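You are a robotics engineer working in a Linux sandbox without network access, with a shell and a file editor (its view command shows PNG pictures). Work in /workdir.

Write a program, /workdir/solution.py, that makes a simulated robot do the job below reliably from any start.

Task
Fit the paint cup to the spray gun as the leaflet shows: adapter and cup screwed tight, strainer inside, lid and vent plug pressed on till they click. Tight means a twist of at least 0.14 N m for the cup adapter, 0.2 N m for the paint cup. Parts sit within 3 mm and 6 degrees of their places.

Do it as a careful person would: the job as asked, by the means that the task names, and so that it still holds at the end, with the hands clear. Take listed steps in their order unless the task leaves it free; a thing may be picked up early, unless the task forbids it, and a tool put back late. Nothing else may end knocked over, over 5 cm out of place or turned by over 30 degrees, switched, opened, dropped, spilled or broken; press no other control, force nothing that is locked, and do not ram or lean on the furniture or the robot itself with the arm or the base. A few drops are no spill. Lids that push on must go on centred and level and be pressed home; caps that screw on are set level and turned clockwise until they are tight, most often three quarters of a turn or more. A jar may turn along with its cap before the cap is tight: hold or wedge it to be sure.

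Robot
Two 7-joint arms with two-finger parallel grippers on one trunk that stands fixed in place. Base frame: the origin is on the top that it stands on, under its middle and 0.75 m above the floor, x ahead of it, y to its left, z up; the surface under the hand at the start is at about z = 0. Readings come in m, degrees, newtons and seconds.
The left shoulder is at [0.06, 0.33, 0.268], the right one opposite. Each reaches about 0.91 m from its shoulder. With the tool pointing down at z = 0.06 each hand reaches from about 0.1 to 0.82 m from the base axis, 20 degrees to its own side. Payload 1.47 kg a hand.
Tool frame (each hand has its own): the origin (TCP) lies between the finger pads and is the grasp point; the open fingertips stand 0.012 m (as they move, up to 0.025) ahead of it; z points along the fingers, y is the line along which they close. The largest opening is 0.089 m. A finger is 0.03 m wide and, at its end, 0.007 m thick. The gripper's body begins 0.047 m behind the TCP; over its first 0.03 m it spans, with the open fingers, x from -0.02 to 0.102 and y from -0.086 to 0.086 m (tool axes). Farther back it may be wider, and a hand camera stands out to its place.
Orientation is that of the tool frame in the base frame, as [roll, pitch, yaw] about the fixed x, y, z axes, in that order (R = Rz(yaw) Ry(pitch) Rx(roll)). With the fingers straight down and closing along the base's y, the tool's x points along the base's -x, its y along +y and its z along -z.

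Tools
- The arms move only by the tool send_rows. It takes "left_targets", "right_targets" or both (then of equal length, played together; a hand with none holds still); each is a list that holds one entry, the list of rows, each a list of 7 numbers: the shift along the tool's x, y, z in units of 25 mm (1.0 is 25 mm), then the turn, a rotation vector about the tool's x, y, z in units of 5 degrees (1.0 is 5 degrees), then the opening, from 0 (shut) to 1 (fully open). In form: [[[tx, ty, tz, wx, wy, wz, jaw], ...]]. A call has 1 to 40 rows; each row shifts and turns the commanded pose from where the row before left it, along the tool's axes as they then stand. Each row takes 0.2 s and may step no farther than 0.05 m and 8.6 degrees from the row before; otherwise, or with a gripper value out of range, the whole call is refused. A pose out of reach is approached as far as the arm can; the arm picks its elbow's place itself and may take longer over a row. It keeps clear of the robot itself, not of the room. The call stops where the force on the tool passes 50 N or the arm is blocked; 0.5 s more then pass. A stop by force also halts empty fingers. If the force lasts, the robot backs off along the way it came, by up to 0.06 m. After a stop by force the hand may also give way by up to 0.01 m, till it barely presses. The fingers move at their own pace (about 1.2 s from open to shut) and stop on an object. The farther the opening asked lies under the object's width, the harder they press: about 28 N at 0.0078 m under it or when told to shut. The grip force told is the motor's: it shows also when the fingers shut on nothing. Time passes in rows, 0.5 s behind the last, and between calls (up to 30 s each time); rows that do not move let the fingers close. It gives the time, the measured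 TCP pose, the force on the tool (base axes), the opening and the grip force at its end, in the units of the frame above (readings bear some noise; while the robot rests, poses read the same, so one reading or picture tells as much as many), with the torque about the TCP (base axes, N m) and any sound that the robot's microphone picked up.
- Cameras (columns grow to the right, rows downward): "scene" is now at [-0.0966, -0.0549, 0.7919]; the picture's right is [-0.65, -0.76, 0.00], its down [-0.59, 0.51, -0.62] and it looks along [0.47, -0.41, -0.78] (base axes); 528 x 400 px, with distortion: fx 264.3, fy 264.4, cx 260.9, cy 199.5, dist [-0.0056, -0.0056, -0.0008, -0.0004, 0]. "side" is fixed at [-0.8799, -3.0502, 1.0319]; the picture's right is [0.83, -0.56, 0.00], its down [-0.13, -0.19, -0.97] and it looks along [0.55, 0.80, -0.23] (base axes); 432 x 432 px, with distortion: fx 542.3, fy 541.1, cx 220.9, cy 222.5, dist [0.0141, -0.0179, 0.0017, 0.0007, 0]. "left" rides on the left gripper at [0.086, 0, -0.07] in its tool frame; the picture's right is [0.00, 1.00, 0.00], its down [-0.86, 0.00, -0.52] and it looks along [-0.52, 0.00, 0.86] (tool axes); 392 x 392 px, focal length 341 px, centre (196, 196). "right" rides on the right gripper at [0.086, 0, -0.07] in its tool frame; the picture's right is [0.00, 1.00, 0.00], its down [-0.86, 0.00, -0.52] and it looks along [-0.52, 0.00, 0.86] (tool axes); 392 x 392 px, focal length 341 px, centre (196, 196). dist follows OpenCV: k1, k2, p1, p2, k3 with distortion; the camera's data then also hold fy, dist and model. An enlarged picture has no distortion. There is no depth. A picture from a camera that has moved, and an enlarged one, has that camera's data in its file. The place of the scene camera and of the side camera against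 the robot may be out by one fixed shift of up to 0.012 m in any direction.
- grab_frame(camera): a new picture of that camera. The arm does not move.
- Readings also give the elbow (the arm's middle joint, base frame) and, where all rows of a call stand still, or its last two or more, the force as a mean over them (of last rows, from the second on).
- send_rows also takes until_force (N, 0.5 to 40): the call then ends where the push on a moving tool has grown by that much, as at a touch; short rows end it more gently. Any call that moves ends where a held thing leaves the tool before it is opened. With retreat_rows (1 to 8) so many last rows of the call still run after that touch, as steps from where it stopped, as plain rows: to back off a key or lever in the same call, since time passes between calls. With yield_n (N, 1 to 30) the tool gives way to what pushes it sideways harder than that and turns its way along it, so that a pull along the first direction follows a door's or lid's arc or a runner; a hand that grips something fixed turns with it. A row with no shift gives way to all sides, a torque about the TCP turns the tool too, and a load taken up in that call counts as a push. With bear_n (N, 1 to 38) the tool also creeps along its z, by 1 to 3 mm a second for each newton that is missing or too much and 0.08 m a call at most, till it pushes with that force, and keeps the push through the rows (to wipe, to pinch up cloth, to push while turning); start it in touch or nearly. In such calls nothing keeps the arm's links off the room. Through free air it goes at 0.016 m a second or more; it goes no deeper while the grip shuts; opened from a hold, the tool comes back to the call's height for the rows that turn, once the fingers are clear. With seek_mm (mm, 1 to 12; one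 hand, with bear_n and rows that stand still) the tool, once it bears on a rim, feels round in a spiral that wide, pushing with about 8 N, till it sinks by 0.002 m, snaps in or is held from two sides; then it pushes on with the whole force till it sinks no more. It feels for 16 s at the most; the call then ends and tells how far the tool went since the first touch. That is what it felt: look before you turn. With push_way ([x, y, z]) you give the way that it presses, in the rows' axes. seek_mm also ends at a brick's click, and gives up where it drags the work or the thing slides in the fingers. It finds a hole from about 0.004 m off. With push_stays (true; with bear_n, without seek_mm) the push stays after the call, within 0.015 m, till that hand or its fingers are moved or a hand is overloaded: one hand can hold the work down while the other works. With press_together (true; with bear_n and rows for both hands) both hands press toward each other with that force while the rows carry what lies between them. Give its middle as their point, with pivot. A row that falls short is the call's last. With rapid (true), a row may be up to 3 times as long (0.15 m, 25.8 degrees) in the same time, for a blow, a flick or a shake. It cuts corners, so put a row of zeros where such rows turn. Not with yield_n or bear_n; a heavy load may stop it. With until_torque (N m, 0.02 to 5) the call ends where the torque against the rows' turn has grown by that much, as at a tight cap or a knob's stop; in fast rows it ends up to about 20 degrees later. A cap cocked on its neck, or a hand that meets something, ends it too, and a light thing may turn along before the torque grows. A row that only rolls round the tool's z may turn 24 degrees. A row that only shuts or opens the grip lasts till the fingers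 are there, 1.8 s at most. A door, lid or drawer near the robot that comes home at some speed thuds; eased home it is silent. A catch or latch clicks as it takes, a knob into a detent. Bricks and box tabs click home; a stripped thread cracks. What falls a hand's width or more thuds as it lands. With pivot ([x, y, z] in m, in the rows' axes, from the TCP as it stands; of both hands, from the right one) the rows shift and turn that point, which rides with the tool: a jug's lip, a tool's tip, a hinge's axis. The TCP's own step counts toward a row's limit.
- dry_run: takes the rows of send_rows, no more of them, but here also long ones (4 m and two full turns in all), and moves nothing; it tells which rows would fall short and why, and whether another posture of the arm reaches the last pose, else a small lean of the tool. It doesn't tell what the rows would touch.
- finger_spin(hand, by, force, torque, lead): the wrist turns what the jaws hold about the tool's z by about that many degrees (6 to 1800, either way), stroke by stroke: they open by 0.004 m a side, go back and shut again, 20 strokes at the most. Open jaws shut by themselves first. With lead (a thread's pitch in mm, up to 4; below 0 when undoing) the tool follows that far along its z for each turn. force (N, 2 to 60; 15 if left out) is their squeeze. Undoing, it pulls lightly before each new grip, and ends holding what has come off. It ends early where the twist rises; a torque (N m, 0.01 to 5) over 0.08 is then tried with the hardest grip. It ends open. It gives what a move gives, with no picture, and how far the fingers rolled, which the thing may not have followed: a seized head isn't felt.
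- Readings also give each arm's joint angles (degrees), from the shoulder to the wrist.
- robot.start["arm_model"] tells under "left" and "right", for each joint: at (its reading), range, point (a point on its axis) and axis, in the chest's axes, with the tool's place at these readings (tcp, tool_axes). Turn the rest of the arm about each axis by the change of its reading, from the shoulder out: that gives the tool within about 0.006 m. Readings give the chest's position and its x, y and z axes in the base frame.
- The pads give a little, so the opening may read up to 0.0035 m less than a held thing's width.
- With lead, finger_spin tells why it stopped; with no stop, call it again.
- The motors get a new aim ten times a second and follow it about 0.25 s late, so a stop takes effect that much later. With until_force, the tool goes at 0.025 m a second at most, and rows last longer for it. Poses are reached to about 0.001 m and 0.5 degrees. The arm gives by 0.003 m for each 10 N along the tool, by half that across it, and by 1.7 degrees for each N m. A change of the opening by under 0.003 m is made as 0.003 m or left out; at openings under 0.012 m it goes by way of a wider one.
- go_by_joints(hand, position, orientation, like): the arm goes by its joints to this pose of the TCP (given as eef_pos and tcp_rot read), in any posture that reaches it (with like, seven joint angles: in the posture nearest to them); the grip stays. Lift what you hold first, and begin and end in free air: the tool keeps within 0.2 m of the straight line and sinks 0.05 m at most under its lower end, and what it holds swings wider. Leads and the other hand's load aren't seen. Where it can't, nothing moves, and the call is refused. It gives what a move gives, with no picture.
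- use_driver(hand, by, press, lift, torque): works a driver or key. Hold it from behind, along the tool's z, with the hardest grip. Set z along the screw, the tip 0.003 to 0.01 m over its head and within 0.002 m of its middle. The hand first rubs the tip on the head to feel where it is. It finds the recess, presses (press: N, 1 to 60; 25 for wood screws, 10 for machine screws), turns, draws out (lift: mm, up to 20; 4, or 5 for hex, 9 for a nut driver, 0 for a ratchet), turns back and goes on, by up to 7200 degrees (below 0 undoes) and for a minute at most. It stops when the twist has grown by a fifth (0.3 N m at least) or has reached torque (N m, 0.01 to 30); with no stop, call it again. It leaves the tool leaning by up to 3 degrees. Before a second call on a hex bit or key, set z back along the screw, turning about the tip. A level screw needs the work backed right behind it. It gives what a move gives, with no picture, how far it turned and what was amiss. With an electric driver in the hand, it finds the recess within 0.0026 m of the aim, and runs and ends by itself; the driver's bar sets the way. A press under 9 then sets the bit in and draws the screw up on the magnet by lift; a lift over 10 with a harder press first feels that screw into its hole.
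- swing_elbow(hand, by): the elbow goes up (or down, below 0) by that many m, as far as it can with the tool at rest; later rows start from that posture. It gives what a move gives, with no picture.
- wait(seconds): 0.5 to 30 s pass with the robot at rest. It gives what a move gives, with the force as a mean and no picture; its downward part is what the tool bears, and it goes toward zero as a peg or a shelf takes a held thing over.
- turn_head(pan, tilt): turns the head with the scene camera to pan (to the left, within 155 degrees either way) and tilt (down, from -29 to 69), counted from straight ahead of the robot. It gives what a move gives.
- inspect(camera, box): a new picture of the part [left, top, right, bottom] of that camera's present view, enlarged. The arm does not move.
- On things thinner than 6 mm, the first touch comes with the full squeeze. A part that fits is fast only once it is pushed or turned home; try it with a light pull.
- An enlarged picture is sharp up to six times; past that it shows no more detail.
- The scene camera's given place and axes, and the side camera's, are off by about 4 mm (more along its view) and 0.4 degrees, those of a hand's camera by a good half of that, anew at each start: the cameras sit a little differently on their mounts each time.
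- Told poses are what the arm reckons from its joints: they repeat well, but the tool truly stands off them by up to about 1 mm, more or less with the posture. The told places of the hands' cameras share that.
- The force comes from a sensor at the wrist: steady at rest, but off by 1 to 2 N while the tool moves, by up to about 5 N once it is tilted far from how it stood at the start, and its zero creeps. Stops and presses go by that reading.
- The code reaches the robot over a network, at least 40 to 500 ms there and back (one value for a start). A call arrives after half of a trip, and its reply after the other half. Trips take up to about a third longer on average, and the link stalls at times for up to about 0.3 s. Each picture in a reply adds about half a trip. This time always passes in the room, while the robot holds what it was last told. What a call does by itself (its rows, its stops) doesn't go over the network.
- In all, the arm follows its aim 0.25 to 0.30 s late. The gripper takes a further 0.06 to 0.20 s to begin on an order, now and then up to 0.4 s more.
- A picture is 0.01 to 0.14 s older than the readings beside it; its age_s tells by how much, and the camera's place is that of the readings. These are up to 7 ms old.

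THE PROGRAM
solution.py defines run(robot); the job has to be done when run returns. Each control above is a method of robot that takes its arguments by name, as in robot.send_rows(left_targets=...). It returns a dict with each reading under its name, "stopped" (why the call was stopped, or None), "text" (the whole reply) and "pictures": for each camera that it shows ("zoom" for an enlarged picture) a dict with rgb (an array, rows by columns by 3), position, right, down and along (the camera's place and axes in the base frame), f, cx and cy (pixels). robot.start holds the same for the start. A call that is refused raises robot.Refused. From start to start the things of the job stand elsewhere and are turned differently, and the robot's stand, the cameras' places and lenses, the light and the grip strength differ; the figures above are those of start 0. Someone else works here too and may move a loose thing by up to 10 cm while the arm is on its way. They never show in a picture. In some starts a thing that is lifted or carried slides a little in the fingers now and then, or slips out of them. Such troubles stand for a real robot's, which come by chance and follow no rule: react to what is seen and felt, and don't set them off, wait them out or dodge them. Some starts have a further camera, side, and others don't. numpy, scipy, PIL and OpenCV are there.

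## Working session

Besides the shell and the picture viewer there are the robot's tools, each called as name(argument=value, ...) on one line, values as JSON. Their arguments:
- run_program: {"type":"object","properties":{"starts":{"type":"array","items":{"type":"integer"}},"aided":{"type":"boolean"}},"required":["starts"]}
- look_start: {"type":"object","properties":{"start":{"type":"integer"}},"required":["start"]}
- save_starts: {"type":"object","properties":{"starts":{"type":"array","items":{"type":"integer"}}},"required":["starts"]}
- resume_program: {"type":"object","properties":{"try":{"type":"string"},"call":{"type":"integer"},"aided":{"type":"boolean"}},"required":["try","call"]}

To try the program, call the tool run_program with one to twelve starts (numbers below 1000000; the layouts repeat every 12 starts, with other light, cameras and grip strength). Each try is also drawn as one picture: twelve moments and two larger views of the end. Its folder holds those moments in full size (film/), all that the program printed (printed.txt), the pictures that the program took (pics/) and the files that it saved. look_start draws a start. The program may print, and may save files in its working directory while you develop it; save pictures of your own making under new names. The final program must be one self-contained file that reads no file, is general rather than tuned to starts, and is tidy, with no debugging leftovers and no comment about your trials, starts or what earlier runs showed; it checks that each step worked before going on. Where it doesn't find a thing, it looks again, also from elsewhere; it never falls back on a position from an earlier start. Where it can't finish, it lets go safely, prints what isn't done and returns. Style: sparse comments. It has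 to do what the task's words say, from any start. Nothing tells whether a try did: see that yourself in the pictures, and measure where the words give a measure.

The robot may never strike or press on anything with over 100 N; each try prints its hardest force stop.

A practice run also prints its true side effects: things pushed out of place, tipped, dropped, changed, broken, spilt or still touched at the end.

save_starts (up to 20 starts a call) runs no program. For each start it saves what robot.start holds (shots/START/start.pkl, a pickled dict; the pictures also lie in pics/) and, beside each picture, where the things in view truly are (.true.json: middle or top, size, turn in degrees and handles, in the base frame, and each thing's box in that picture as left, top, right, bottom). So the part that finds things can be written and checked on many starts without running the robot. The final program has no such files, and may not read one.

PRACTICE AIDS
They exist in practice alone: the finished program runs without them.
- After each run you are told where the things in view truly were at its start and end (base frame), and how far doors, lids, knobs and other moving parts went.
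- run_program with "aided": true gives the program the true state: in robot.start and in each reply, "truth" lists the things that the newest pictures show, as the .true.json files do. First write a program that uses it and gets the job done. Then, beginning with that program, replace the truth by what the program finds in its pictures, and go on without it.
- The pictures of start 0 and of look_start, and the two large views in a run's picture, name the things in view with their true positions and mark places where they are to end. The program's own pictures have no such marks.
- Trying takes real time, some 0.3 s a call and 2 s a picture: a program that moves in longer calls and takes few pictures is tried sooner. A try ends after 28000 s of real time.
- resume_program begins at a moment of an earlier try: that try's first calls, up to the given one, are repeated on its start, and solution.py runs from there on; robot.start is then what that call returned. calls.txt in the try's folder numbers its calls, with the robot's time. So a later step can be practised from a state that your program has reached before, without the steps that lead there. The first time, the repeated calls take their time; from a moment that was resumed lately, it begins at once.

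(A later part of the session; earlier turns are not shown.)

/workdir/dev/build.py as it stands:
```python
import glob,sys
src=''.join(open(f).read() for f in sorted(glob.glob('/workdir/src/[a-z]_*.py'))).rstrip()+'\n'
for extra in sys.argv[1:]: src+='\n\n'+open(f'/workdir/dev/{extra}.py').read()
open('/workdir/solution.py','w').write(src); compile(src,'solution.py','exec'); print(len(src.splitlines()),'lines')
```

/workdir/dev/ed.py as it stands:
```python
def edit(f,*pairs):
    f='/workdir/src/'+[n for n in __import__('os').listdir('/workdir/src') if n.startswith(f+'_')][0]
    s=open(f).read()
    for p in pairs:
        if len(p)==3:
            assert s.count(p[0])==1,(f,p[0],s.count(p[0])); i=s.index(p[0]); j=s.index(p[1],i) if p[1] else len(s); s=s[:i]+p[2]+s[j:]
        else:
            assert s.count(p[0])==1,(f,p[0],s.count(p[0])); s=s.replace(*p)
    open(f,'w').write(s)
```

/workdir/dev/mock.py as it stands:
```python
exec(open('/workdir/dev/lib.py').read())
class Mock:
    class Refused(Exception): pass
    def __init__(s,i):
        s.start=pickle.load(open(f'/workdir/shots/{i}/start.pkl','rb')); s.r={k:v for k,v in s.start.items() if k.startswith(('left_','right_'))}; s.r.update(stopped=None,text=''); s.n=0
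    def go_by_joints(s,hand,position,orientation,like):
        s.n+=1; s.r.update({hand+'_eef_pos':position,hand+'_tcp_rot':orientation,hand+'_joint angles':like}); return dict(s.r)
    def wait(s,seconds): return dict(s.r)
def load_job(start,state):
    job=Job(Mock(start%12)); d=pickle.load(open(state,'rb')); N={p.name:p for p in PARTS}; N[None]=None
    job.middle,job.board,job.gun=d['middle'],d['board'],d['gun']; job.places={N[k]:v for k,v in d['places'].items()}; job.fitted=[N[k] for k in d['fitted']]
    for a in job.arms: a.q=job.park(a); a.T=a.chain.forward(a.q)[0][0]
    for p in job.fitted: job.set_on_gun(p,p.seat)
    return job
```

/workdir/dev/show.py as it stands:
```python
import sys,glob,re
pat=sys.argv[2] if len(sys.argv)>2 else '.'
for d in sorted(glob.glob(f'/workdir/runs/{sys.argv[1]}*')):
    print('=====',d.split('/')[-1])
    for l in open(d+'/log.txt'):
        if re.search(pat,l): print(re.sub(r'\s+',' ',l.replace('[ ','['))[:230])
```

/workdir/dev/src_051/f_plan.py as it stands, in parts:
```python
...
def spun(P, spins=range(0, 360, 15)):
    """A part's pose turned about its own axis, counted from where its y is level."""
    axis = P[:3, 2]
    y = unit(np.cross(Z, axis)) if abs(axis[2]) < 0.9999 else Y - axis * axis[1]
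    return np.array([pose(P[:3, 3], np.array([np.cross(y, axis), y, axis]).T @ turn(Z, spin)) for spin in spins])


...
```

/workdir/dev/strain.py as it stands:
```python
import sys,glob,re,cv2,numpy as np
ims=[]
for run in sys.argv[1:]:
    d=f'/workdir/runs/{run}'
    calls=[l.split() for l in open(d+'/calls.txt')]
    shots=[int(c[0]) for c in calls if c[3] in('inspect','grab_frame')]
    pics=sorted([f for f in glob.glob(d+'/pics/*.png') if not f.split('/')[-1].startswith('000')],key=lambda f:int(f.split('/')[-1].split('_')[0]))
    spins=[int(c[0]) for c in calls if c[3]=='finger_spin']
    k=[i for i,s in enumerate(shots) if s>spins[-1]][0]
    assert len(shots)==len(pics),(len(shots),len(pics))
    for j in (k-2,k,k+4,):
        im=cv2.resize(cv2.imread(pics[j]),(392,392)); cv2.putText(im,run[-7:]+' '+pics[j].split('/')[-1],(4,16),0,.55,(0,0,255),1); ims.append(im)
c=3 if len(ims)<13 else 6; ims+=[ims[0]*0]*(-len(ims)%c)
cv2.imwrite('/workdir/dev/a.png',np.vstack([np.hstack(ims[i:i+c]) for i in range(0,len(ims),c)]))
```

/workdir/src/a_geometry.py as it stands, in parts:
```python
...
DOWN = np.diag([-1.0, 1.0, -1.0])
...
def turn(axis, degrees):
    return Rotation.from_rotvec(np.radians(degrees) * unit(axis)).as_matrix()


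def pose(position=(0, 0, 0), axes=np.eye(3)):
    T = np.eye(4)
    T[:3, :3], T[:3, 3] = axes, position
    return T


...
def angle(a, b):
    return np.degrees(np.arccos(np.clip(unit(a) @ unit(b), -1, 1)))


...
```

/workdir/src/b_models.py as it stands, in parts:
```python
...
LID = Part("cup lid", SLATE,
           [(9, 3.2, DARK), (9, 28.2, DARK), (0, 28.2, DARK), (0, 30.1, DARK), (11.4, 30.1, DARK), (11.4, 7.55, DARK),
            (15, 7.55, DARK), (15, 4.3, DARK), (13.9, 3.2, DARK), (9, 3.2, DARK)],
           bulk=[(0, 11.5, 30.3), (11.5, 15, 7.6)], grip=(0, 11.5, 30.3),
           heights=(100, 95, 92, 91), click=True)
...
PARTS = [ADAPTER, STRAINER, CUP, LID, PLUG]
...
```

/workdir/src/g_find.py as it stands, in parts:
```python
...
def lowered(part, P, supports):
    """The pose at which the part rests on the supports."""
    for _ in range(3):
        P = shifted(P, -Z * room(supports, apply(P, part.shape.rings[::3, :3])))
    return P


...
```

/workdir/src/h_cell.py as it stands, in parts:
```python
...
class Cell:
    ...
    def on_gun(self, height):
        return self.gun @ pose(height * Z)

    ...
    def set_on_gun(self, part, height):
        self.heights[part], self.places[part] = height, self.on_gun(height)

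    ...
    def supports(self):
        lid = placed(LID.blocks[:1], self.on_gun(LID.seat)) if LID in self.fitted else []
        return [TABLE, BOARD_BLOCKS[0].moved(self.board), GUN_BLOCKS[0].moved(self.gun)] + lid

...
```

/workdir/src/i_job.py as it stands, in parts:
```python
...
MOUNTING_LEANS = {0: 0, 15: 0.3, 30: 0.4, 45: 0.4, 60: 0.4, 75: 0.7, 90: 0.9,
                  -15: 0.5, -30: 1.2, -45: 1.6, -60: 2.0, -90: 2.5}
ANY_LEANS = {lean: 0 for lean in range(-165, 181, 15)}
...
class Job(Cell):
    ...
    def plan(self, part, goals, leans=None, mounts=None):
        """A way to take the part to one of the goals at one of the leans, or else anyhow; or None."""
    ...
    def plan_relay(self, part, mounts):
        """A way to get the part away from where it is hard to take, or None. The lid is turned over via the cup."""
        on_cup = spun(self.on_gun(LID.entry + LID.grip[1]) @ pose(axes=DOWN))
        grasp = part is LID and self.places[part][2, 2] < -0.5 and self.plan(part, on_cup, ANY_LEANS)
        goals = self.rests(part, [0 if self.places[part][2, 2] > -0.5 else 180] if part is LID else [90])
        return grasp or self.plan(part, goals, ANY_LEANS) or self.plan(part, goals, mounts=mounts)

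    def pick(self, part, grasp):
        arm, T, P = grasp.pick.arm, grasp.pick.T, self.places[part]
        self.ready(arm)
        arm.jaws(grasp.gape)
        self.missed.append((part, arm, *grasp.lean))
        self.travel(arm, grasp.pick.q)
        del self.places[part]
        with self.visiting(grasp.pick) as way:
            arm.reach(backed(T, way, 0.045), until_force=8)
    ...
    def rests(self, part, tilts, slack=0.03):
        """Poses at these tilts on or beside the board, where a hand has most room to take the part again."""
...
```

```bash
cd /workdir && python - <<'E'
exec(open('dev/ed.py').read())
s=open('src/i_job.py').read()
old=s[s.index('        on_cup = spun(self.on_gun(LID.entry'):s.index('    def pick(self')]
edit('i',(old,'''        inverted = self.places[part][2, 2] < -0.5
        on_cup = spun(self.on_gun(LID.entry + LID.grip[1]) @ pose(axes=DOWN))
        goals = self.rests(part, [180 * inverted] if part is LID else [90])
        grasp = part is LID and inverted and self.plan(part, on_cup, ANY_LEANS) or self.plan(part, goals, ANY_LEANS)
        if not grasp and inverted and part is not LID:
            # A small part that stands on its head can only be tipped so far that it falls over.
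            grasp = self.plan(part, self.rests(part, [120]), ANY_LEANS)
        return grasp or self.plan(part, goals, mounts=mounts)

'''))
E
cat dev/t50.py | head -30; nproc
```

```text
import sys; A=sys.argv[1:]; sys.argv=['x']
__name__='x'; exec(open('/workdir/dev/t13.py').read())
def case(seed):
    rng=np.random.default_rng(seed); n=12+seed%12; k=(seed//12)%5; run=f'runs/022_start{n}'
    st=sorted(glob.glob(run+'/s[0-9]*.pkl'),key=lambda s:int(s.split('/s')[-1][:-4]))[0]
    job=load_job(n,st); part=PARTS[k]
    if any(p not in job.places for p in PARTS): return None,None
    for p in PARTS[:k]: job.fitted.append(p); job.set_on_gun(p,p.seat)
    P=job.places[part]; c=apply(P,part.shape.middle)
    for _ in range(200):
        tilt=0 if part is LID or part is CUP and abs(P[2,2])>.9 and 0 else 90
        axes=turn(Z,rng.uniform(0,360))@turn(Y,tilt); m=c*[1,1,0]+rng.uniform(.04,.1)*heading(rng.uniform(0,360))
        Q=lowered(part,pose(m+.07*Z-axes@part.shape.middle,axes),job.supports()[:2])
        if room(job.things(part)[1:]+sum([a.chain.stand for a in job.arms],[]),apply(Q,part.skin)+.5*MM*Z)>0 and room(job.beyond(),apply(Q,part.skin))>0: break
    job.places[part]=Q
    return job,part
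def full(job,part):
    out=[]
    for k in range(4):
        m=spun(job.on_gun(part.rest)); g=job.plan(part,m,MOUNTING_LEANS); kind='direct'
        if not g:
            R[0]=0; g=job.plan_relay(part,m); kind='rescue' if R[0] else 'relay'
        if not g: return out+['NONE', 'push' if job.plan_nudge(part) else 'nopush']
        out.append(f'{kind}:{g.cost:.1f}')
        arm=g.pick.arm; arm.opening=g.gape
        for a in job.arms: a.q=job.park(a)
        try:
            arm.chain.route(arm.q,g.pick.q,job.obstacles(arm),arm.balls(),RANDOM)
            P=job.places.pop(part); arm.q=g.pick.q; arm.part,arm.hold=part,g.hold; arm.opening=part.width
            put=plan_put(arm,part,g.hold,g.goals,job.obstacles(arm),g.gape if g.goals is not m else part.width+.01)
2
```

```bash
cd /workdir && python dev/build.py hooks x91 && cat > dev/t60.py <<'E'
import sys; A=sys.argv[1:]; sys.argv=['x']
__name__='x'; exec(open('/workdir/dev/t13.py').read())
cases=[(0,0),(0,180),(0,90),(1,180),(1,85),(1,0),(2,0),(2,180),(2,90),(3,0),(3,180),(3,168),(3,90),(4,180),(4,55),(4,90)]
for k,tilt in cases[int(A[0])::2]:
    out=[]
    for n,off in((13,(.09,.2)),(20,(.17,-.05))):
        run=f'runs/022_start{n}'; st=sorted(glob.glob(run+'/s[0-9]*.pkl'),key=lambda s:int(s.split('/s')[-1][:-4]))[0]
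        job=load_job(n,st); part=PARTS[k]
        for p in PARTS[:k]: job.fitted.append(p); job.set_on_gun(p,p.seat)
        for p in PARTS[k+1:]: job.places.pop(p,None)
        axes=turn(Z,40)@turn(Y,tilt); m=job.middle*[1,1,0]+[*off,0]
        job.places[part]=lowered(part,pose(m+.07*Z-axes@part.shape.middle,axes),job.supports()[:2])
        mounts=spun(job.on_gun(part.rest)); g=job.plan(part,mounts,MOUNTING_LEANS); kind='direct'
        if not g:
            g=job.plan_relay(part,mounts); kind='NONE' if not g else f'relay>{angle(g.goals[0][:3,2],Z):.0f}'
        out.append(kind+(f':{g.cost:.1f}' if g else ''))
    print(PARTS[k].name,tilt,out,flush=True)
E
export OMP_NUM_THREADS=1; (timeout 560 python dev/t60.py 0 > dev/o1.txt 2>&1 & timeout 560 python dev/t60.py 1 > dev/o2.txt 2>&1; wait); cat dev/o1.txt dev/o2.txt | sort | cut -c1-160 | tail -20
```

```text
2215 lines
cup adapter 0 ['direct:2.0', 'direct:2.0']
cup adapter 180 ['relay>90:3.6', 'relay>90:4.0']
cup adapter 90 ['direct:2.9', 'direct:4.9']
cup lid 0 ['direct:3.6', 'direct:3.4']
cup lid 168 ['relay>180:2.4', 'relay>180:2.7']
cup lid 180 ['relay>180:2.9', 'relay>180:2.7']
cup lid 90 ['direct:2.9', 'direct:4.6']
paint cup 0 ['direct:1.4', 'direct:1.2']
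paint cup 180 ['relay>90:1.9', 'relay>90:2.4']
paint cup 90 ['direct:2.2', 'direct:2.9']
paint strainer 0 ['direct:2.3', 'direct:2.2']
paint strainer 180 ['relay>120:3.4', 'relay>120:3.8']
paint strainer 85 ['direct:4.0', 'direct:5.7']
vent plug 180 ['relay>120:3.1', 'relay>120:3.4']
vent plug 55 ['direct:3.1', 'direct:4.7']
vent plug 90 ['direct:3.8', 'direct:6.1']
```

resume_program(try="044_start73", call=412, aided=false)

```text
start 73: the program ran to its end; ended at 1000 s after 200 calls; force stops 0; side effects: none; picture: runs/054_start73/film.png
truly, at the start (base frame, m): spray gun middle [0.299, -0.278, 0.098], turned -93.0 degrees; cup adapter middle [0.262, -0.102, 0.013], turned 51.0 degrees; paint cup middle [0.318, -0.413, 0.05], turned -93.0 degrees; cup lid middle [0.188, -0.433, 0.013], turned 64.0 degrees; purple tape roll middle [0.511, -0.432, 0.023], turned 90.0 degrees; webcam middle [0.351, 0.108, 0.044], turned 90.0 degrees; desk calendar middle [0.565, 0.095, 0.064], turned 94.0 degrees; spray gun board middle [0.269, -0.287, 0.015], turned -93.0 degrees; spray gun leaflet middle [0.649, -0.262, 0.133], turned -90.0 degrees; portable hard drive middle [0.29, 0.24, 0.011], turned 98.0 degrees
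truly, at the end (base frame, m): spray gun middle [0.3, -0.278, 0.098], turned -93.0 degrees; cup adapter middle [0.301, -0.263, 0.185], turned 17.0 degrees; paint cup middle [0.301, -0.263, 0.234], turned -176.0 degrees; cup lid middle [0.301, -0.263, 0.275], turned 130.0 degrees; vent plug middle [0.301, -0.263, 0.285], turned -118.0 degrees
truly, parts that move: computer monitor power button slides from 0 (shut) to 4 (open) mm: -0 at the start, -0 to -0 on the way, -0 at the end
fitted
```

```bash
cd /workdir && python dev/show.py 054_start73 'grasp|rescue|push|scanned|done|colour|TROUBLE|snap' | cut -c1-120 | head -30; python dev/build.py
```

```text
===== 054_start73
[40 33s] colour 0.9992102 spot [406.44 53.27 13.5 ] centre [407.02 52.89 12.12] tilt 179.9 2.1s 
[40 33s] grasp None 0.1s 
[40 34s] grasp None 0.1s 
[40 34s] grasp None 0.1s 
[40 58s] rescue None 24.8s 
[62 86s] scanned 1.6s 
[62 86s] grasp None 0.1s 
[62 86s] grasp None 0.2s 
[62 87s] grasp 2.80 right (np.int64(180), np.int64(180)) hold [-11.2 0. 9.48] gape 29 pick 0.27 [418.22 52.89 28.48] z[0
[80 104s] == done pick vent plug 
[116 146s] == done lay 
[124 153s] colour 0.977148 spot [389.32 -491.43 10.03] centre [383.72 -500.51 10.11] tilt 90.3 2.0s 
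[124 154s] grasp 3.66 right (np.int64(90), np.int64(180)) hold [-24.2 0. 20.48] gape 29 pick 0.58 [390.58 -487.62 27.79]
[143 168s] == done pick vent plug 
[177 203s] == done insert 
[190 220s] send_rows heard snap 
[196 225s] == done fasten vent plug 
2072 lines
```

```bash
cd /workdir && cp solution.py dev/final_055.py; awk 'length>120' solution.py | wc -l; grep -cE "pickle|truth|open\(|note\(" solution.py; python - <<'E'
import ast,re
s=open('/workdir/solution.py').read(); t=ast.parse(s)
print([n.name for n in ast.walk(t) if isinstance(n,(ast.FunctionDef,ast.ClassDef)) and len(re.findall(r'\b'+n.name+r'\b',s))<2], '\n\n\n\n' in s)
E
```

```text
0
0
[] False
```

run_program(starts=[96,97,98,99,100,101,102,103,104,105,106,107], aided=false)

```text
start 96: the program ran to its end; ended at 802 s after 481 calls; force stops 0; side effects: none; picture: runs/055_start96/film.png
truly, at the start (base frame, m): spray gun middle [0.27, -0.294, 0.098], turned -93.0 degrees; paint strainer middle [0.34, -0.196, 0.017], turned -16.0 degrees; cup adapter middle [0.192, -0.206, 0.021], turned 1.0 degrees; paint cup middle [0.289, -0.428, 0.05], turned -93.0 degrees; cup lid middle [0.21, -0.429, 0.016], turned 168.0 degrees; vent plug middle [0.176, -0.249, 0.02], turned -93.0 degrees; webcam middle [0.351, 0.108, 0.044], turned 90.0 degrees; desk calendar middle [0.565, 0.095, 0.064], turned 94.0 degrees; spray gun leaflet middle [0.648, -0.25, 0.133], turned -90.0 degrees; spray gun board middle [0.239, -0.302, 0.015], turned -93.0 degrees
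truly, at the end (base frame, m): spray gun middle [0.271, -0.293, 0.098], turned -93.0 degrees; paint strainer middle [0.271, -0.278, 0.199], turned -38.0 degrees; cup adapter middle [0.272, -0.278, 0.185], turned 75.0 degrees; paint cup middle [0.272, -0.278, 0.234], turned 45.0 degrees; cup lid middle [0.272, -0.278, 0.275], turned 149.0 degrees; vent plug middle [0.272, -0.278, 0.285], turned -118.0 degrees
Looking again: the right hand stopped 6 mm short (stopped in row 4 (right hand): the force on the tool changed by as much as was asked; the commanded pose now lies on the row's line, as far along as the tool got).
The adapter, strainer, cup, lid and vent plug are fitted.

start 97: the program ran to its end; ended at 904 s after 541 calls; force stops 0; side effects: none; picture: runs/055_start97/film.png
truly, at the start (base frame, m): spray gun middle [0.299, -0.279, 0.098], turned -93.0 degrees; cup adapter middle [0.262, -0.102, 0.013], turned 51.0 degrees; paint cup middle [0.318, -0.413, 0.05], turned -93.0 degrees; cup lid middle [0.188, -0.434, 0.013], turned 64.0 degrees; webcam middle [0.351, 0.108, 0.044], turned 90.0 degrees; purple tape roll middle [0.511, -0.432, 0.023], turned 90.0 degrees; desk calendar middle [0.565, 0.095, 0.064], turned 94.0 degrees; spray gun leaflet middle [0.649, -0.262, 0.133], turned -90.0 degrees; spray gun board middle [0.269, -0.287, 0.015], turned -93.0 degrees; portable hard drive middle [0.29, 0.24, 0.011], turned 98.0 degrees; computer mouse middle [0.465, 0.27, 0.019], turned 170.0 degrees
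truly, at the end (base frame, m): spray gun middle [0.297, -0.279, 0.098], turned -95.0 degrees; paint strainer middle [0.299, -0.265, 0.199], turned -160.0 degrees; cup adapter middle [0.299, -0.264, 0.185], turned -15.0 degrees; paint cup middle [0.299, -0.264, 0.234], turned -14.0 degrees; cup lid middle [0.299, -0.264, 0.275], turned 128.0 degrees; vent plug middle [0.299, -0.264, 0.285], turned -47.0 degrees
The adapter, strainer, cup, lid and vent plug are fitted.

start 98: the program ran to its end; ended at 1066 s after 681 calls; force stops 0; side effects: none; picture: runs/055_start98/film.png
truly, at the start (base frame, m): spray gun middle [0.308, -0.3, 0.098], turned -89.0 degrees; paint strainer middle [0.223, -0.147, 0.017], turned -98.0 degrees; cup adapter middle [0.285, -0.195, 0.021], turned 10.0 degrees; paint cup middle [0.336, -0.432, 0.05], turned -89.0 degrees; desk calendar middle [0.565, 0.095, 0.064], turned 94.0 degrees; webcam middle [0.351, 0.108, 0.044], turned 90.0 degrees; spray gun leaflet middle [0.648, -0.25, 0.133], turned -90.0 degrees; computer monitor power button middle [0.491, 0.303, 0.084], slid to -0.0 (shut 0.0, open 0.004); computer mouse middle [0.465, 0.27, 0.019], turned 170.0 degrees
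truly, at the end (base frame, m): spray gun middle [0.308, -0.299, 0.098], turned -89.0 degrees; cup adapter middle [0.308, -0.284, 0.185], turned 98.0 degrees; paint cup middle [0.308, -0.284, 0.234], turned -41.0 degrees; cup lid middle [0.308, -0.284, 0.275], turned -94.0 degrees; vent plug middle [0.308, -0.284, 0.285], turned -131.0 degrees
truly, parts that move: computer monitor power button slides from 0 (shut) to 4 (open) mm: -0 at the start, -0 to -0 on the way, -0 at the end
Looking again: the cup adapter slipped out of the hand.
Looking again: the vent plug slipped out of the hand.
The adapter, strainer, cup, lid and vent plug are fitted.

start 99: the program ran to its end; ended at 866 s after 494 calls; force stops 0; side effects: none; picture: runs/055_start99/film.png
truly, at the start (base frame, m): spray gun middle [0.349, -0.299, 0.098], turned -177.0 degrees; cup adapter middle [0.345, -0.211, 0.021], turned -64.0 degrees; paint cup middle [0.325, -0.419, 0.05], turned -94.0 degrees; cup lid middle [0.18, -0.379, 0.015], turned -32.0 degrees; webcam middle [0.351, 0.108, 0.044], turned 90.0 degrees; desk calendar middle [0.565, 0.095, 0.064], turned 94.0 degrees; purple tape roll middle [0.511, -0.432, 0.023], turned 90.0 degrees; spray gun leaflet middle [0.648, -0.25, 0.133], turned -90.0 degrees; spray gun board middle [0.279, -0.293, 0.015], turned -94.0 degrees; portable hard drive middle [0.29, 0.24, 0.011], turned 98.0 degrees; computer mouse middle [0.465, 0.27, 0.019], turned 170.0 degrees
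truly, at the end (base frame, m): spray gun middle [0.35, -0.299, 0.098], turned 177.0 degrees; cup adapter middle [0.365, -0.3, 0.185], turned -63.0 degrees; paint cup middle [0.365, -0.3, 0.234], turned 45.0 degrees; cup lid middle [0.365, -0.3, 0.275], turned -101.0 degrees; vent plug middle [0.365, -0.3, 0.285], turned 100.0 degrees
Looking again: the cup adapter is not where it was.
The adapter, strainer, cup, lid and vent plug are fitted.

start 100: the program ran to its end; ended at 1010 s after 564 calls; force stops 0; side effects: none; picture: runs/055_start100/film.png
truly, at the start (base frame, m): spray gun middle [0.331, -0.289, 0.098], turned -98.0 degrees; cup adapter middle [0.283, -0.171, 0.021], turned 147.0 degrees; paint cup middle [0.283, -0.433, 0.036], turned -92.0 degrees; cup lid middle [0.181, -0.376, 0.016], turned -34.0 degrees; webcam middle [0.351, 0.108, 0.044], turned 90.0 degrees; desk calendar middle [0.565, 0.095, 0.064], turned 94.0 degrees; spray gun leaflet middle [0.648, -0.25, 0.133], turned -90.0 degrees; spray gun board middle [0.266, -0.302, 0.015], turned -90.0 degrees; portable hard drive middle [0.29, 0.24, 0.011], turned 98.0 degrees
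truly, at the end (base frame, m): spray gun middle [0.329, -0.287, 0.098], turned -101.0 degrees; cup adapter middle [0.332, -0.272, 0.185], turned 87.0 degrees; paint cup middle [0.332, -0.272, 0.234], turned -94.0 degrees; cup lid middle [0.332, -0.272, 0.275], turned 6.0 degrees; vent plug middle [0.332, -0.272, 0.285], turned 55.0 degrees
Looking again: the paint cup is not where it was.
Looking again: the vent plug is not where it was.
The adapter, strainer, cup, lid and vent plug are fitted.

start 101: the program ran to its end; ended at 1003 s after 600 calls; force stops 0; side effects: none; picture: runs/055_start101/film.png
truly, at the start (base frame, m): spray gun middle [0.33, -0.271, 0.098], turned 106.0 degrees; paint strainer middle [0.175, -0.324, 0.025], turned -132.0 degrees; cup adapter middle [0.242, -0.086, 0.012], turned 109.0 degrees; paint cup middle [0.303, -0.577, 0.028], turned 92.0 degrees; vent plug middle [0.247, -0.148, 0.015], turned 128.0 degrees; webcam middle [0.351, 0.108, 0.044], turned 90.0 degrees
truly, at the end (base frame, m): spray gun middle [0.328, -0.27, 0.098], turned 104.0 degrees; paint strainer middle [0.332, -0.285, 0.199], turned -138.0 degrees; cup adapter middle [0.331, -0.284, 0.185], turned 179.0 degrees; paint cup middle [0.332, -0.284, 0.234], turned 25.0 degrees; cup lid middle [0.332, -0.284, 0.275], turned 95.0 degrees; vent plug middle [0.332, -0.284, 0.285], turned 64.0 degrees
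truly, parts that move: computer monitor power button slides from 0 (shut) to 4 (open) mm: -0 at the start, -0 to -0 on the way, -0 at the end
Looking again: the cup adapter does not sit right.
The adapter, strainer, cup, lid and vent plug are fitted.

start 102: the program ran to its end; ended at 833 s after 406 calls; force stops 0; side effects: none; picture: runs/055_start102/film.png
truly, at the start (base frame, m): spray gun middle [0.326, -0.292, 0.098], turned 150.0 degrees; cup adapter middle [0.3, -0.183, 0.027], turned -86.0 degrees; paint cup middle [0.34, -0.574, 0.028], turned 95.0 degrees; webcam middle [0.351, 0.108, 0.044], turned 90.0 degrees; desk calendar middle [0.565, 0.095, 0.064], turned 94.0 degrees; purple tape roll middle [0.511, -0.432, 0.023], turned 90.0 degrees; spray gun leaflet middle [0.648, -0.25, 0.133], turned -90.0 degrees; spray gun board middle [0.263, -0.314, 0.015], turned -86.0 degrees; portable hard drive middle [0.29, 0.24, 0.011], turned 98.0 degrees; computer monitor power button middle [0.491, 0.303, 0.084], slid to -0.0 (shut 0.0, open 0.004)
truly, at the end (base frame, m): spray gun middle [0.329, -0.293, 0.098], turned 148.0 degrees; cup adapter middle [0.342, -0.301, 0.185], turned -70.0 degrees; paint cup middle [0.342, -0.301, 0.234], turned -98.0 degrees; cup lid middle [0.342, -0.301, 0.275], turned 146.0 degrees; vent plug middle [0.342, -0.301, 0.285], turned -66.0 degrees
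truly, parts that move: computer monitor power button slides from 0 (shut) to 4 (open) mm: -0 at the start, -0 to -0 on the way, -0 at the end
The adapter, strainer, cup, lid and vent plug are fitted.

start 103: the program ran to its end; ended at 817 s after 485 calls; force stops 0; side effects: none; picture: runs/055_start103/film.png
truly, at the start (base frame, m): spray gun middle [0.312, -0.261, 0.098], turned 52.0 degrees; cup adapter middle [0.188, -0.27, 0.021], turned -6.0 degrees; paint cup middle [0.328, -0.397, 0.05], turned -81.0 degrees; purple tape roll middle [0.511, -0.432, 0.023], turned 90.0 degrees; webcam middle [0.351, 0.108, 0.044], turned 90.0 degrees; desk calendar middle [0.565, 0.095, 0.064], turned 94.0 degrees; spray gun leaflet middle [0.648, -0.25, 0.133], turned -90.0 degrees; spray gun board middle [0.253, -0.285, 0.015], turned -81.0 degrees
truly, at the end (base frame, m): spray gun middle [0.312, -0.26, 0.098], turned 52.0 degrees; paint strainer middle [0.303, -0.271, 0.199], turned -13.0 degrees; cup adapter middle [0.303, -0.272, 0.185], turned -63.0 degrees; paint cup middle [0.303, -0.272, 0.234], turned -120.0 degrees; cup lid middle [0.303, -0.272, 0.275], turned -64.0 degrees; vent plug middle [0.303, -0.272, 0.285], turned -33.0 degrees
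Looking again: the cup adapter is not where it was.
The adapter, strainer, cup, lid and vent plug are fitted.

start 104: the program ran to its end; ended at 863 s after 540 calls; force stops 0; side effects: none; picture: runs/055_start104/film.png
truly, at the start (base frame, m): spray gun middle [0.2, -0.011, 0.098], turned -92.0 degrees; cup adapter middle [0.296, 0.127, 0.013], turned -11.0 degrees; paint cup middle [0.184, -0.246, 0.028], turned -94.0 degrees; cup lid middle [0.114, -0.17, 0.016], turned 93.0 degrees; vent plug middle [0.124, -0.032, 0.016], turned -118.0 degrees; spray gun leaflet middle [0.598, 0.0, 0.133], turned -90.0 degrees; purple tape roll middle [0.461, -0.182, 0.023], turned 90.0 degrees; webcam middle [0.301, 0.358, 0.044], turned 90.0 degrees; spray gun board middle [0.17, -0.02, 0.015], turned -92.0 degrees; desk calendar middle [0.515, 0.345, 0.064], turned 94.0 degrees
truly, at the end (base frame, m): spray gun middle [0.201, -0.012, 0.098], turned -92.0 degrees; paint strainer middle [0.202, 0.002, 0.199], turned 71.0 degrees; cup adapter middle [0.202, 0.003, 0.185], turned -107.0 degrees; paint cup middle [0.202, 0.003, 0.234], turned -91.0 degrees; cup lid middle [0.202, 0.003, 0.275], turned -58.0 degrees; vent plug middle [0.202, 0.003, 0.285], turned -49.0 degrees
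truly, parts that move: computer monitor power button slides from 0 (shut) to 4 (open) mm: -0 at the start, -0 to -0 on the way, -0 at the end
The adapter, strainer, cup, lid and vent plug are fitted.

start 105: the program ran to its end; ended at 956 s after 570 calls; force stops 0; side effects: none; picture: runs/055_start105/film.png
truly, at the start (base frame, m): spray gun middle [0.275, -0.286, 0.098], turned -97.0 degrees; paint strainer middle [0.172, -0.34, 0.025], turned 16.0 degrees; cup adapter middle [0.188, -0.302, 0.021], turned -103.0 degrees; paint cup middle [0.285, -0.421, 0.05], turned -97.0 degrees; cup lid middle [0.187, -0.427, 0.016], turned -110.0 degrees; vent plug middle [0.202, -0.211, 0.016], turned 41.0 degrees; webcam middle [0.351, 0.108, 0.044], turned 90.0 degrees; desk calendar middle [0.565, 0.095, 0.064], turned 94.0 degrees; spray gun board middle [0.244, -0.292, 0.015], turned -97.0 degrees
truly, at the end (base frame, m): spray gun middle [0.275, -0.284, 0.098], turned -99.0 degrees; cup adapter middle [0.277, -0.269, 0.185], turned 81.0 degrees; paint cup middle [0.277, -0.269, 0.234], turned 136.0 degrees; cup lid middle [0.277, -0.269, 0.275], turned 67.0 degrees; vent plug middle [0.277, -0.269, 0.285], turned 71.0 degrees
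truly, parts that move: computer monitor power button slides from 0 (shut) to 4 (open) mm: -0 at the start, -0 to -0 on the way, -0 at the end
The adapter, strainer, cup, lid and vent plug are fitted.

start 106: the program ran to its end; ended at 1335 s after 856 calls; force stops 0; side effects: none; picture: runs/055_start106/film.png
truly, at the start (base frame, m): spray gun middle [0.18, -0.06, 0.098], turned -90.0 degrees; paint strainer middle [0.082, 0.106, 0.006], turned -12.0 degrees; cup adapter middle [0.037, -0.139, 0.017], turned -164.0 degrees; paint cup middle [0.225, -0.307, 0.028], turned -96.0 degrees; cup lid middle [0.087, -0.23, 0.014], turned 149.0 degrees; vent plug middle [0.101, -0.032, 0.016], turned -78.0 degrees; purple tape roll middle [0.411, -0.232, 0.023], turned 90.0 degrees; spray gun leaflet middle [0.548, -0.05, 0.133], turned -90.0 degrees; spray gun board middle [0.15, -0.07, 0.015], turned -90.0 degrees
truly, at the end (base frame, m): spray gun middle [0.18, -0.059, 0.098], turned -91.0 degrees; paint cup middle [0.181, -0.044, 0.234], turned 115.0 degrees; cup lid middle [0.181, -0.044, 0.275], turned 25.0 degrees; vent plug middle [0.181, -0.044, 0.285], turned 56.0 degrees
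truly, parts that move: computer monitor power button slides from 0 (shut) to 4 (open) mm: -0 at the start, -0 to -0 on the way, -0 at the end
Looking again: the left hand stopped 22 mm short (stopped in row 1 (left hand): the held thing left the tool; the commanded pose is now the measured one).
Looking again: the vent plug slipped out of the hand.
Looking again: the vent plug slipped out of the hand.
The adapter, strainer, cup, lid and vent plug are fitted.

start 107: the program ran to its end; ended at 936 s after 582 calls; force stops 0; side effects: none; picture: runs/055_start107/film.png
truly, at the start (base frame, m): spray gun middle [0.291, -0.228, 0.098], turned -147.0 degrees; cup adapter middle [0.163, -0.174, 0.021], turned 113.0 degrees; paint cup middle [0.367, -0.497, 0.028], turned -69.0 degrees; cup lid middle [0.212, -0.411, 0.016], turned -96.0 degrees; desk calendar middle [0.565, 0.095, 0.064], turned 94.0 degrees; webcam middle [0.351, 0.108, 0.044], turned 90.0 degrees; spray gun leaflet middle [0.648, -0.25, 0.133], turned -90.0 degrees; computer mouse middle [0.465, 0.27, 0.019], turned 170.0 degrees; portable hard drive middle [0.29, 0.24, 0.011], turned 98.0 degrees
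truly, at the end (base frame, m): spray gun middle [0.291, -0.23, 0.098], turned -150.0 degrees; paint strainer middle [0.304, -0.223, 0.199], turned -78.0 degrees; cup adapter middle [0.304, -0.223, 0.185], turned 81.0 degrees; paint cup middle [0.304, -0.222, 0.234], turned 79.0 degrees; cup lid middle [0.304, -0.222, 0.275], turned 105.0 degrees; vent plug middle [0.304, -0.222, 0.285], turned -79.0 degrees
The adapter, strainer, cup, lid and vent plug are fitted.
```

```bash
cd /workdir && cmp solution.py dev/final_055.py && echo same && python dev/strain.py 055_start98 055_start99 055_start100 055_start102 055_start105 055_start106; ls -la dev/a.png
```

```text
same
-rw-r--r-- 1 agent agent 3665689 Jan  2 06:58 dev/a.png
```

```bash
cd /workdir && cat dev/strain.py; ls -d */ | head -30; ls tries 2>/dev/null | tail -15
```

```text
import sys,glob,re,cv2,numpy as np
ims=[]
for run in sys.argv[1:]:
    d=f'/workdir/runs/{run}'
    calls=[l.split() for l in open(d+'/calls.txt')]
    shots=[int(c[0]) for c in calls if c[3] in('inspect','grab_frame')]
    pics=sorted([f for f in glob.glob(d+'/pics/*.png') if not f.split('/')[-1].startswith('000')],key=lambda f:int(f.split('/')[-1].split('_')[0]))
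    spins=[int(c[0]) for c in calls if c[3]=='finger_spin']
    k=[i for i,s in enumerate(shots) if s>spins[-1]][0]
    assert len(shots)==len(pics),(len(shots),len(pics))
    for j in (k-2,k,k+4,):
        im=cv2.resize(cv2.imread(pics[j]),(392,392)); cv2.putText(im,run[-7:]+' '+pics[j].split('/')[-1],(4,16),0,.55,(0,0,255),1); ims.append(im)
c=3 if len(ims)<13 else 6; ims+=[ims[0]*0]*(-len(ims)%c)
cv2.imwrite('/workdir/dev/a.png',np.vstack([np.hstack(ims[i:i+c]) for i in range(0,len(ims),c)]))
dev/
pics/
runs/
shots/
src/
src_old1/
src_old2/
start0/
```

View /workdir/dev/a.png

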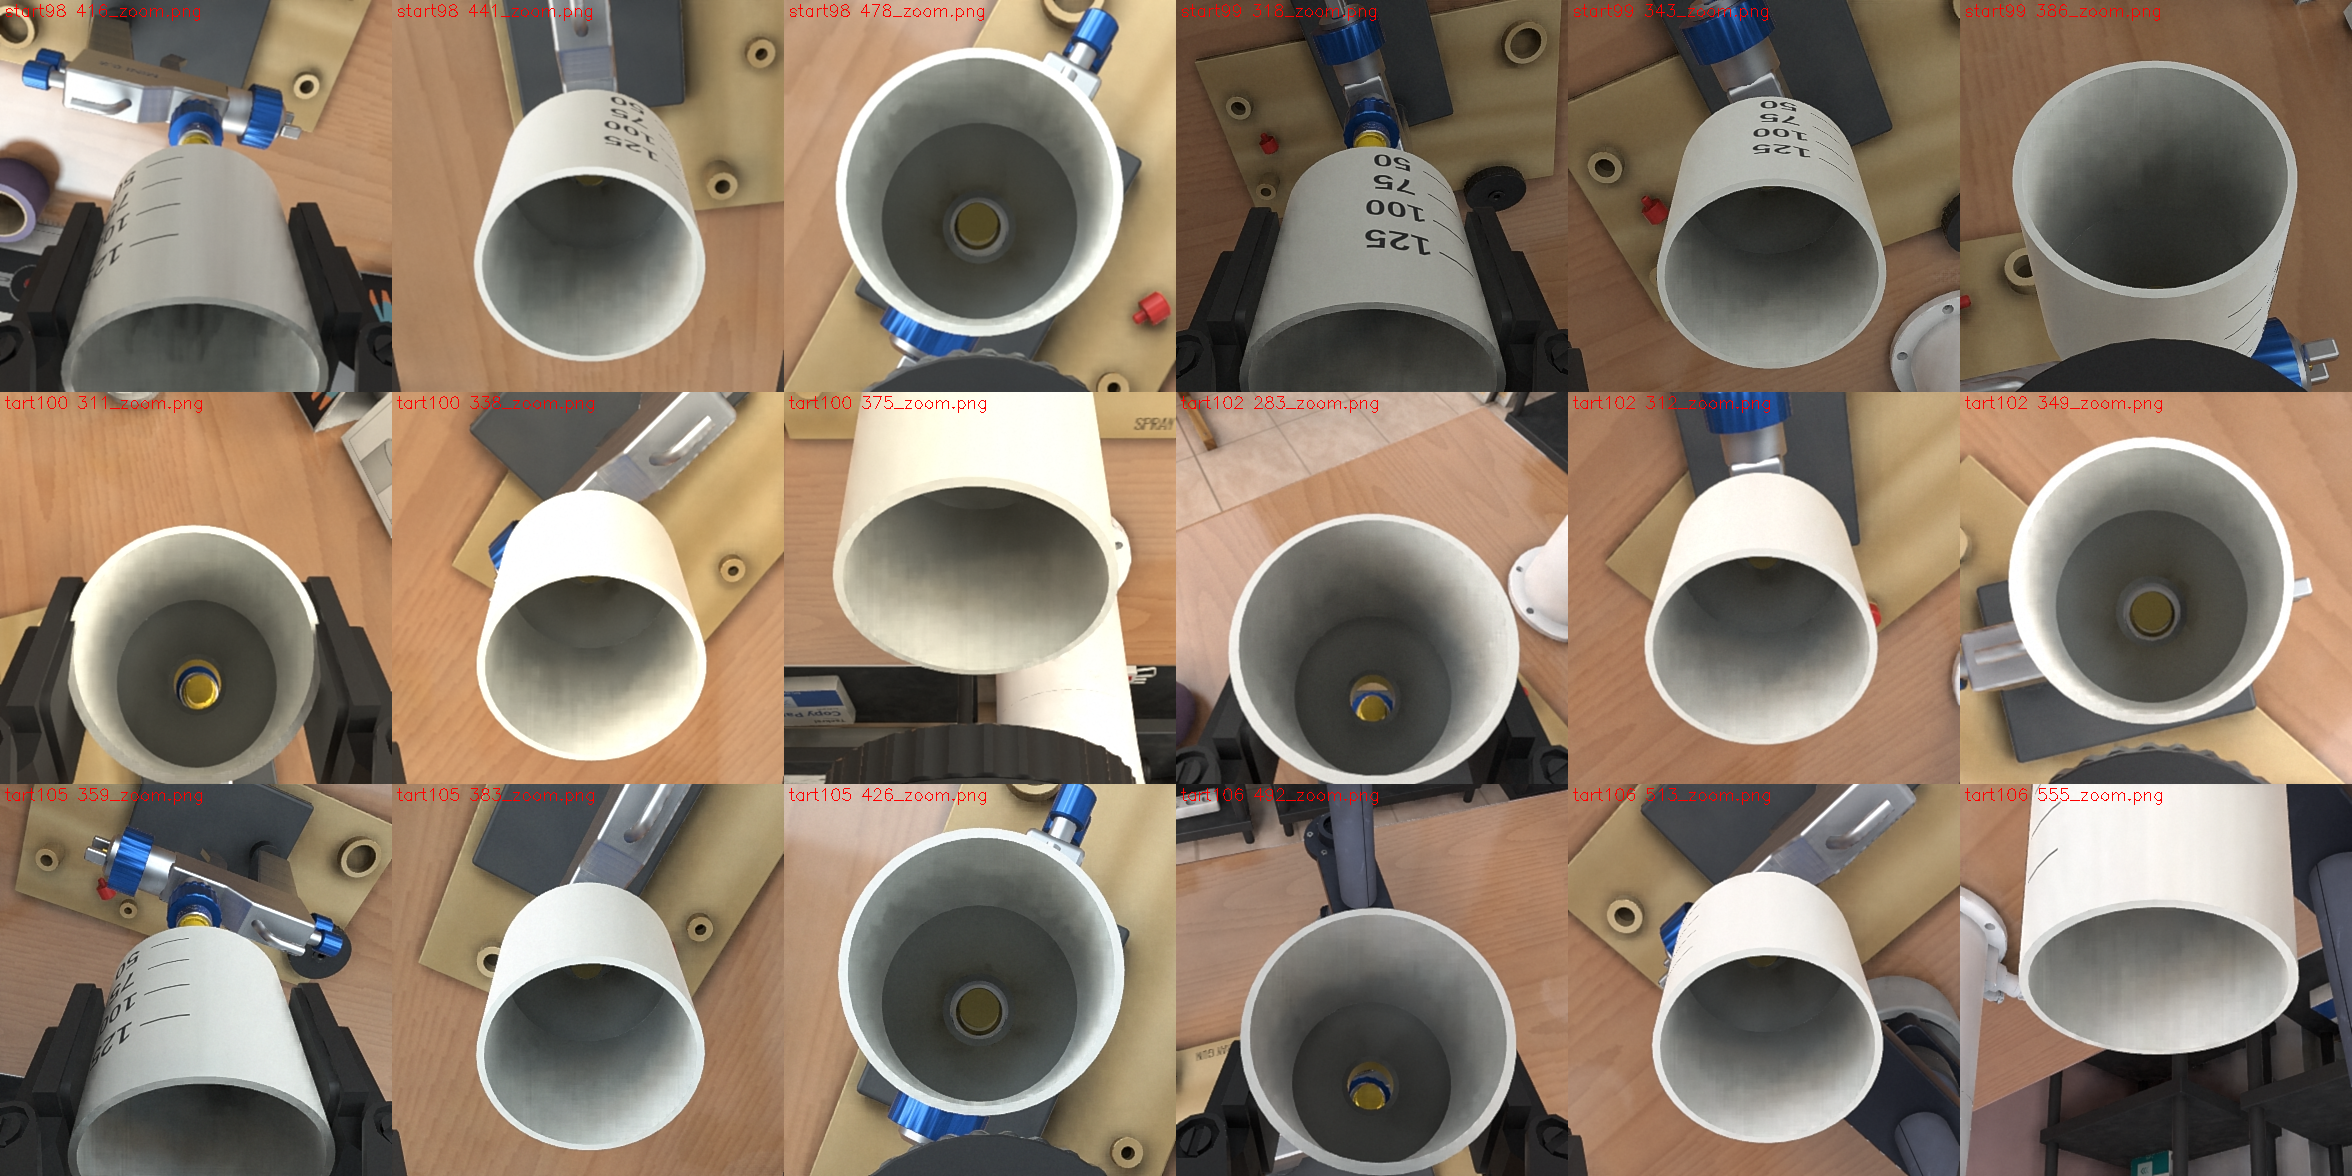

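```bash
cd /workdir && for s in 96 97 98 99 100 101 102 103 104 105 106 107; do echo "== $s"; cat runs/055_start$s/printed.txt | cut -c1-200; done; python -c "import ast;ast.parse(open('solution.py').read());print('ok')"; grep -n "open(\|truth\|pickle\|imwrite" solution.py
```

```text
== 96
Looking again: the right hand stopped 6 mm short (stopped in row 4 (right hand): the force on the tool changed by as much as was asked; the commanded pose now lies on the row's line, as far along as t
The adapter, strainer, cup, lid and vent plug are fitted.
== 97
The adapter, strainer, cup, lid and vent plug are fitted.
== 98
Looking again: the cup adapter slipped out of the hand.
Looking again: the vent plug slipped out of the hand.
The adapter, strainer, cup, lid and vent plug are fitted.
== 99
Looking again: the cup adapter is not where it was.
The adapter, strainer, cup, lid and vent plug are fitted.
== 100
Looking again: the paint cup is not where it was.
Looking again: the vent plug is not where it was.
The adapter, strainer, cup, lid and vent plug are fitted.
== 101
Looking again: the cup adapter does not sit right.
The adapter, strainer, cup, lid and vent plug are fitted.
== 102
The adapter, strainer, cup, lid and vent plug are fitted.
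== 103
Looking again: the cup adapter is not where it was.
The adapter, strainer, cup, lid and vent plug are fitted.
== 104
The adapter, strainer, cup, lid and vent plug are fitted.
== 105
The adapter, strainer, cup, lid and vent plug are fitted.
== 106
Looking again: the left hand stopped 22 mm short (stopped in row 1 (left hand): the held thing left the tool; the commanded pose is now the measured one).
Looking again: the vent plug slipped out of the hand.
Looking again: the vent plug slipped out of the hand.
The adapter, strainer, cup, lid and vent plug are fitted.
== 107
The adapter, strainer, cup, lid and vent plug are fitted.
ok
```

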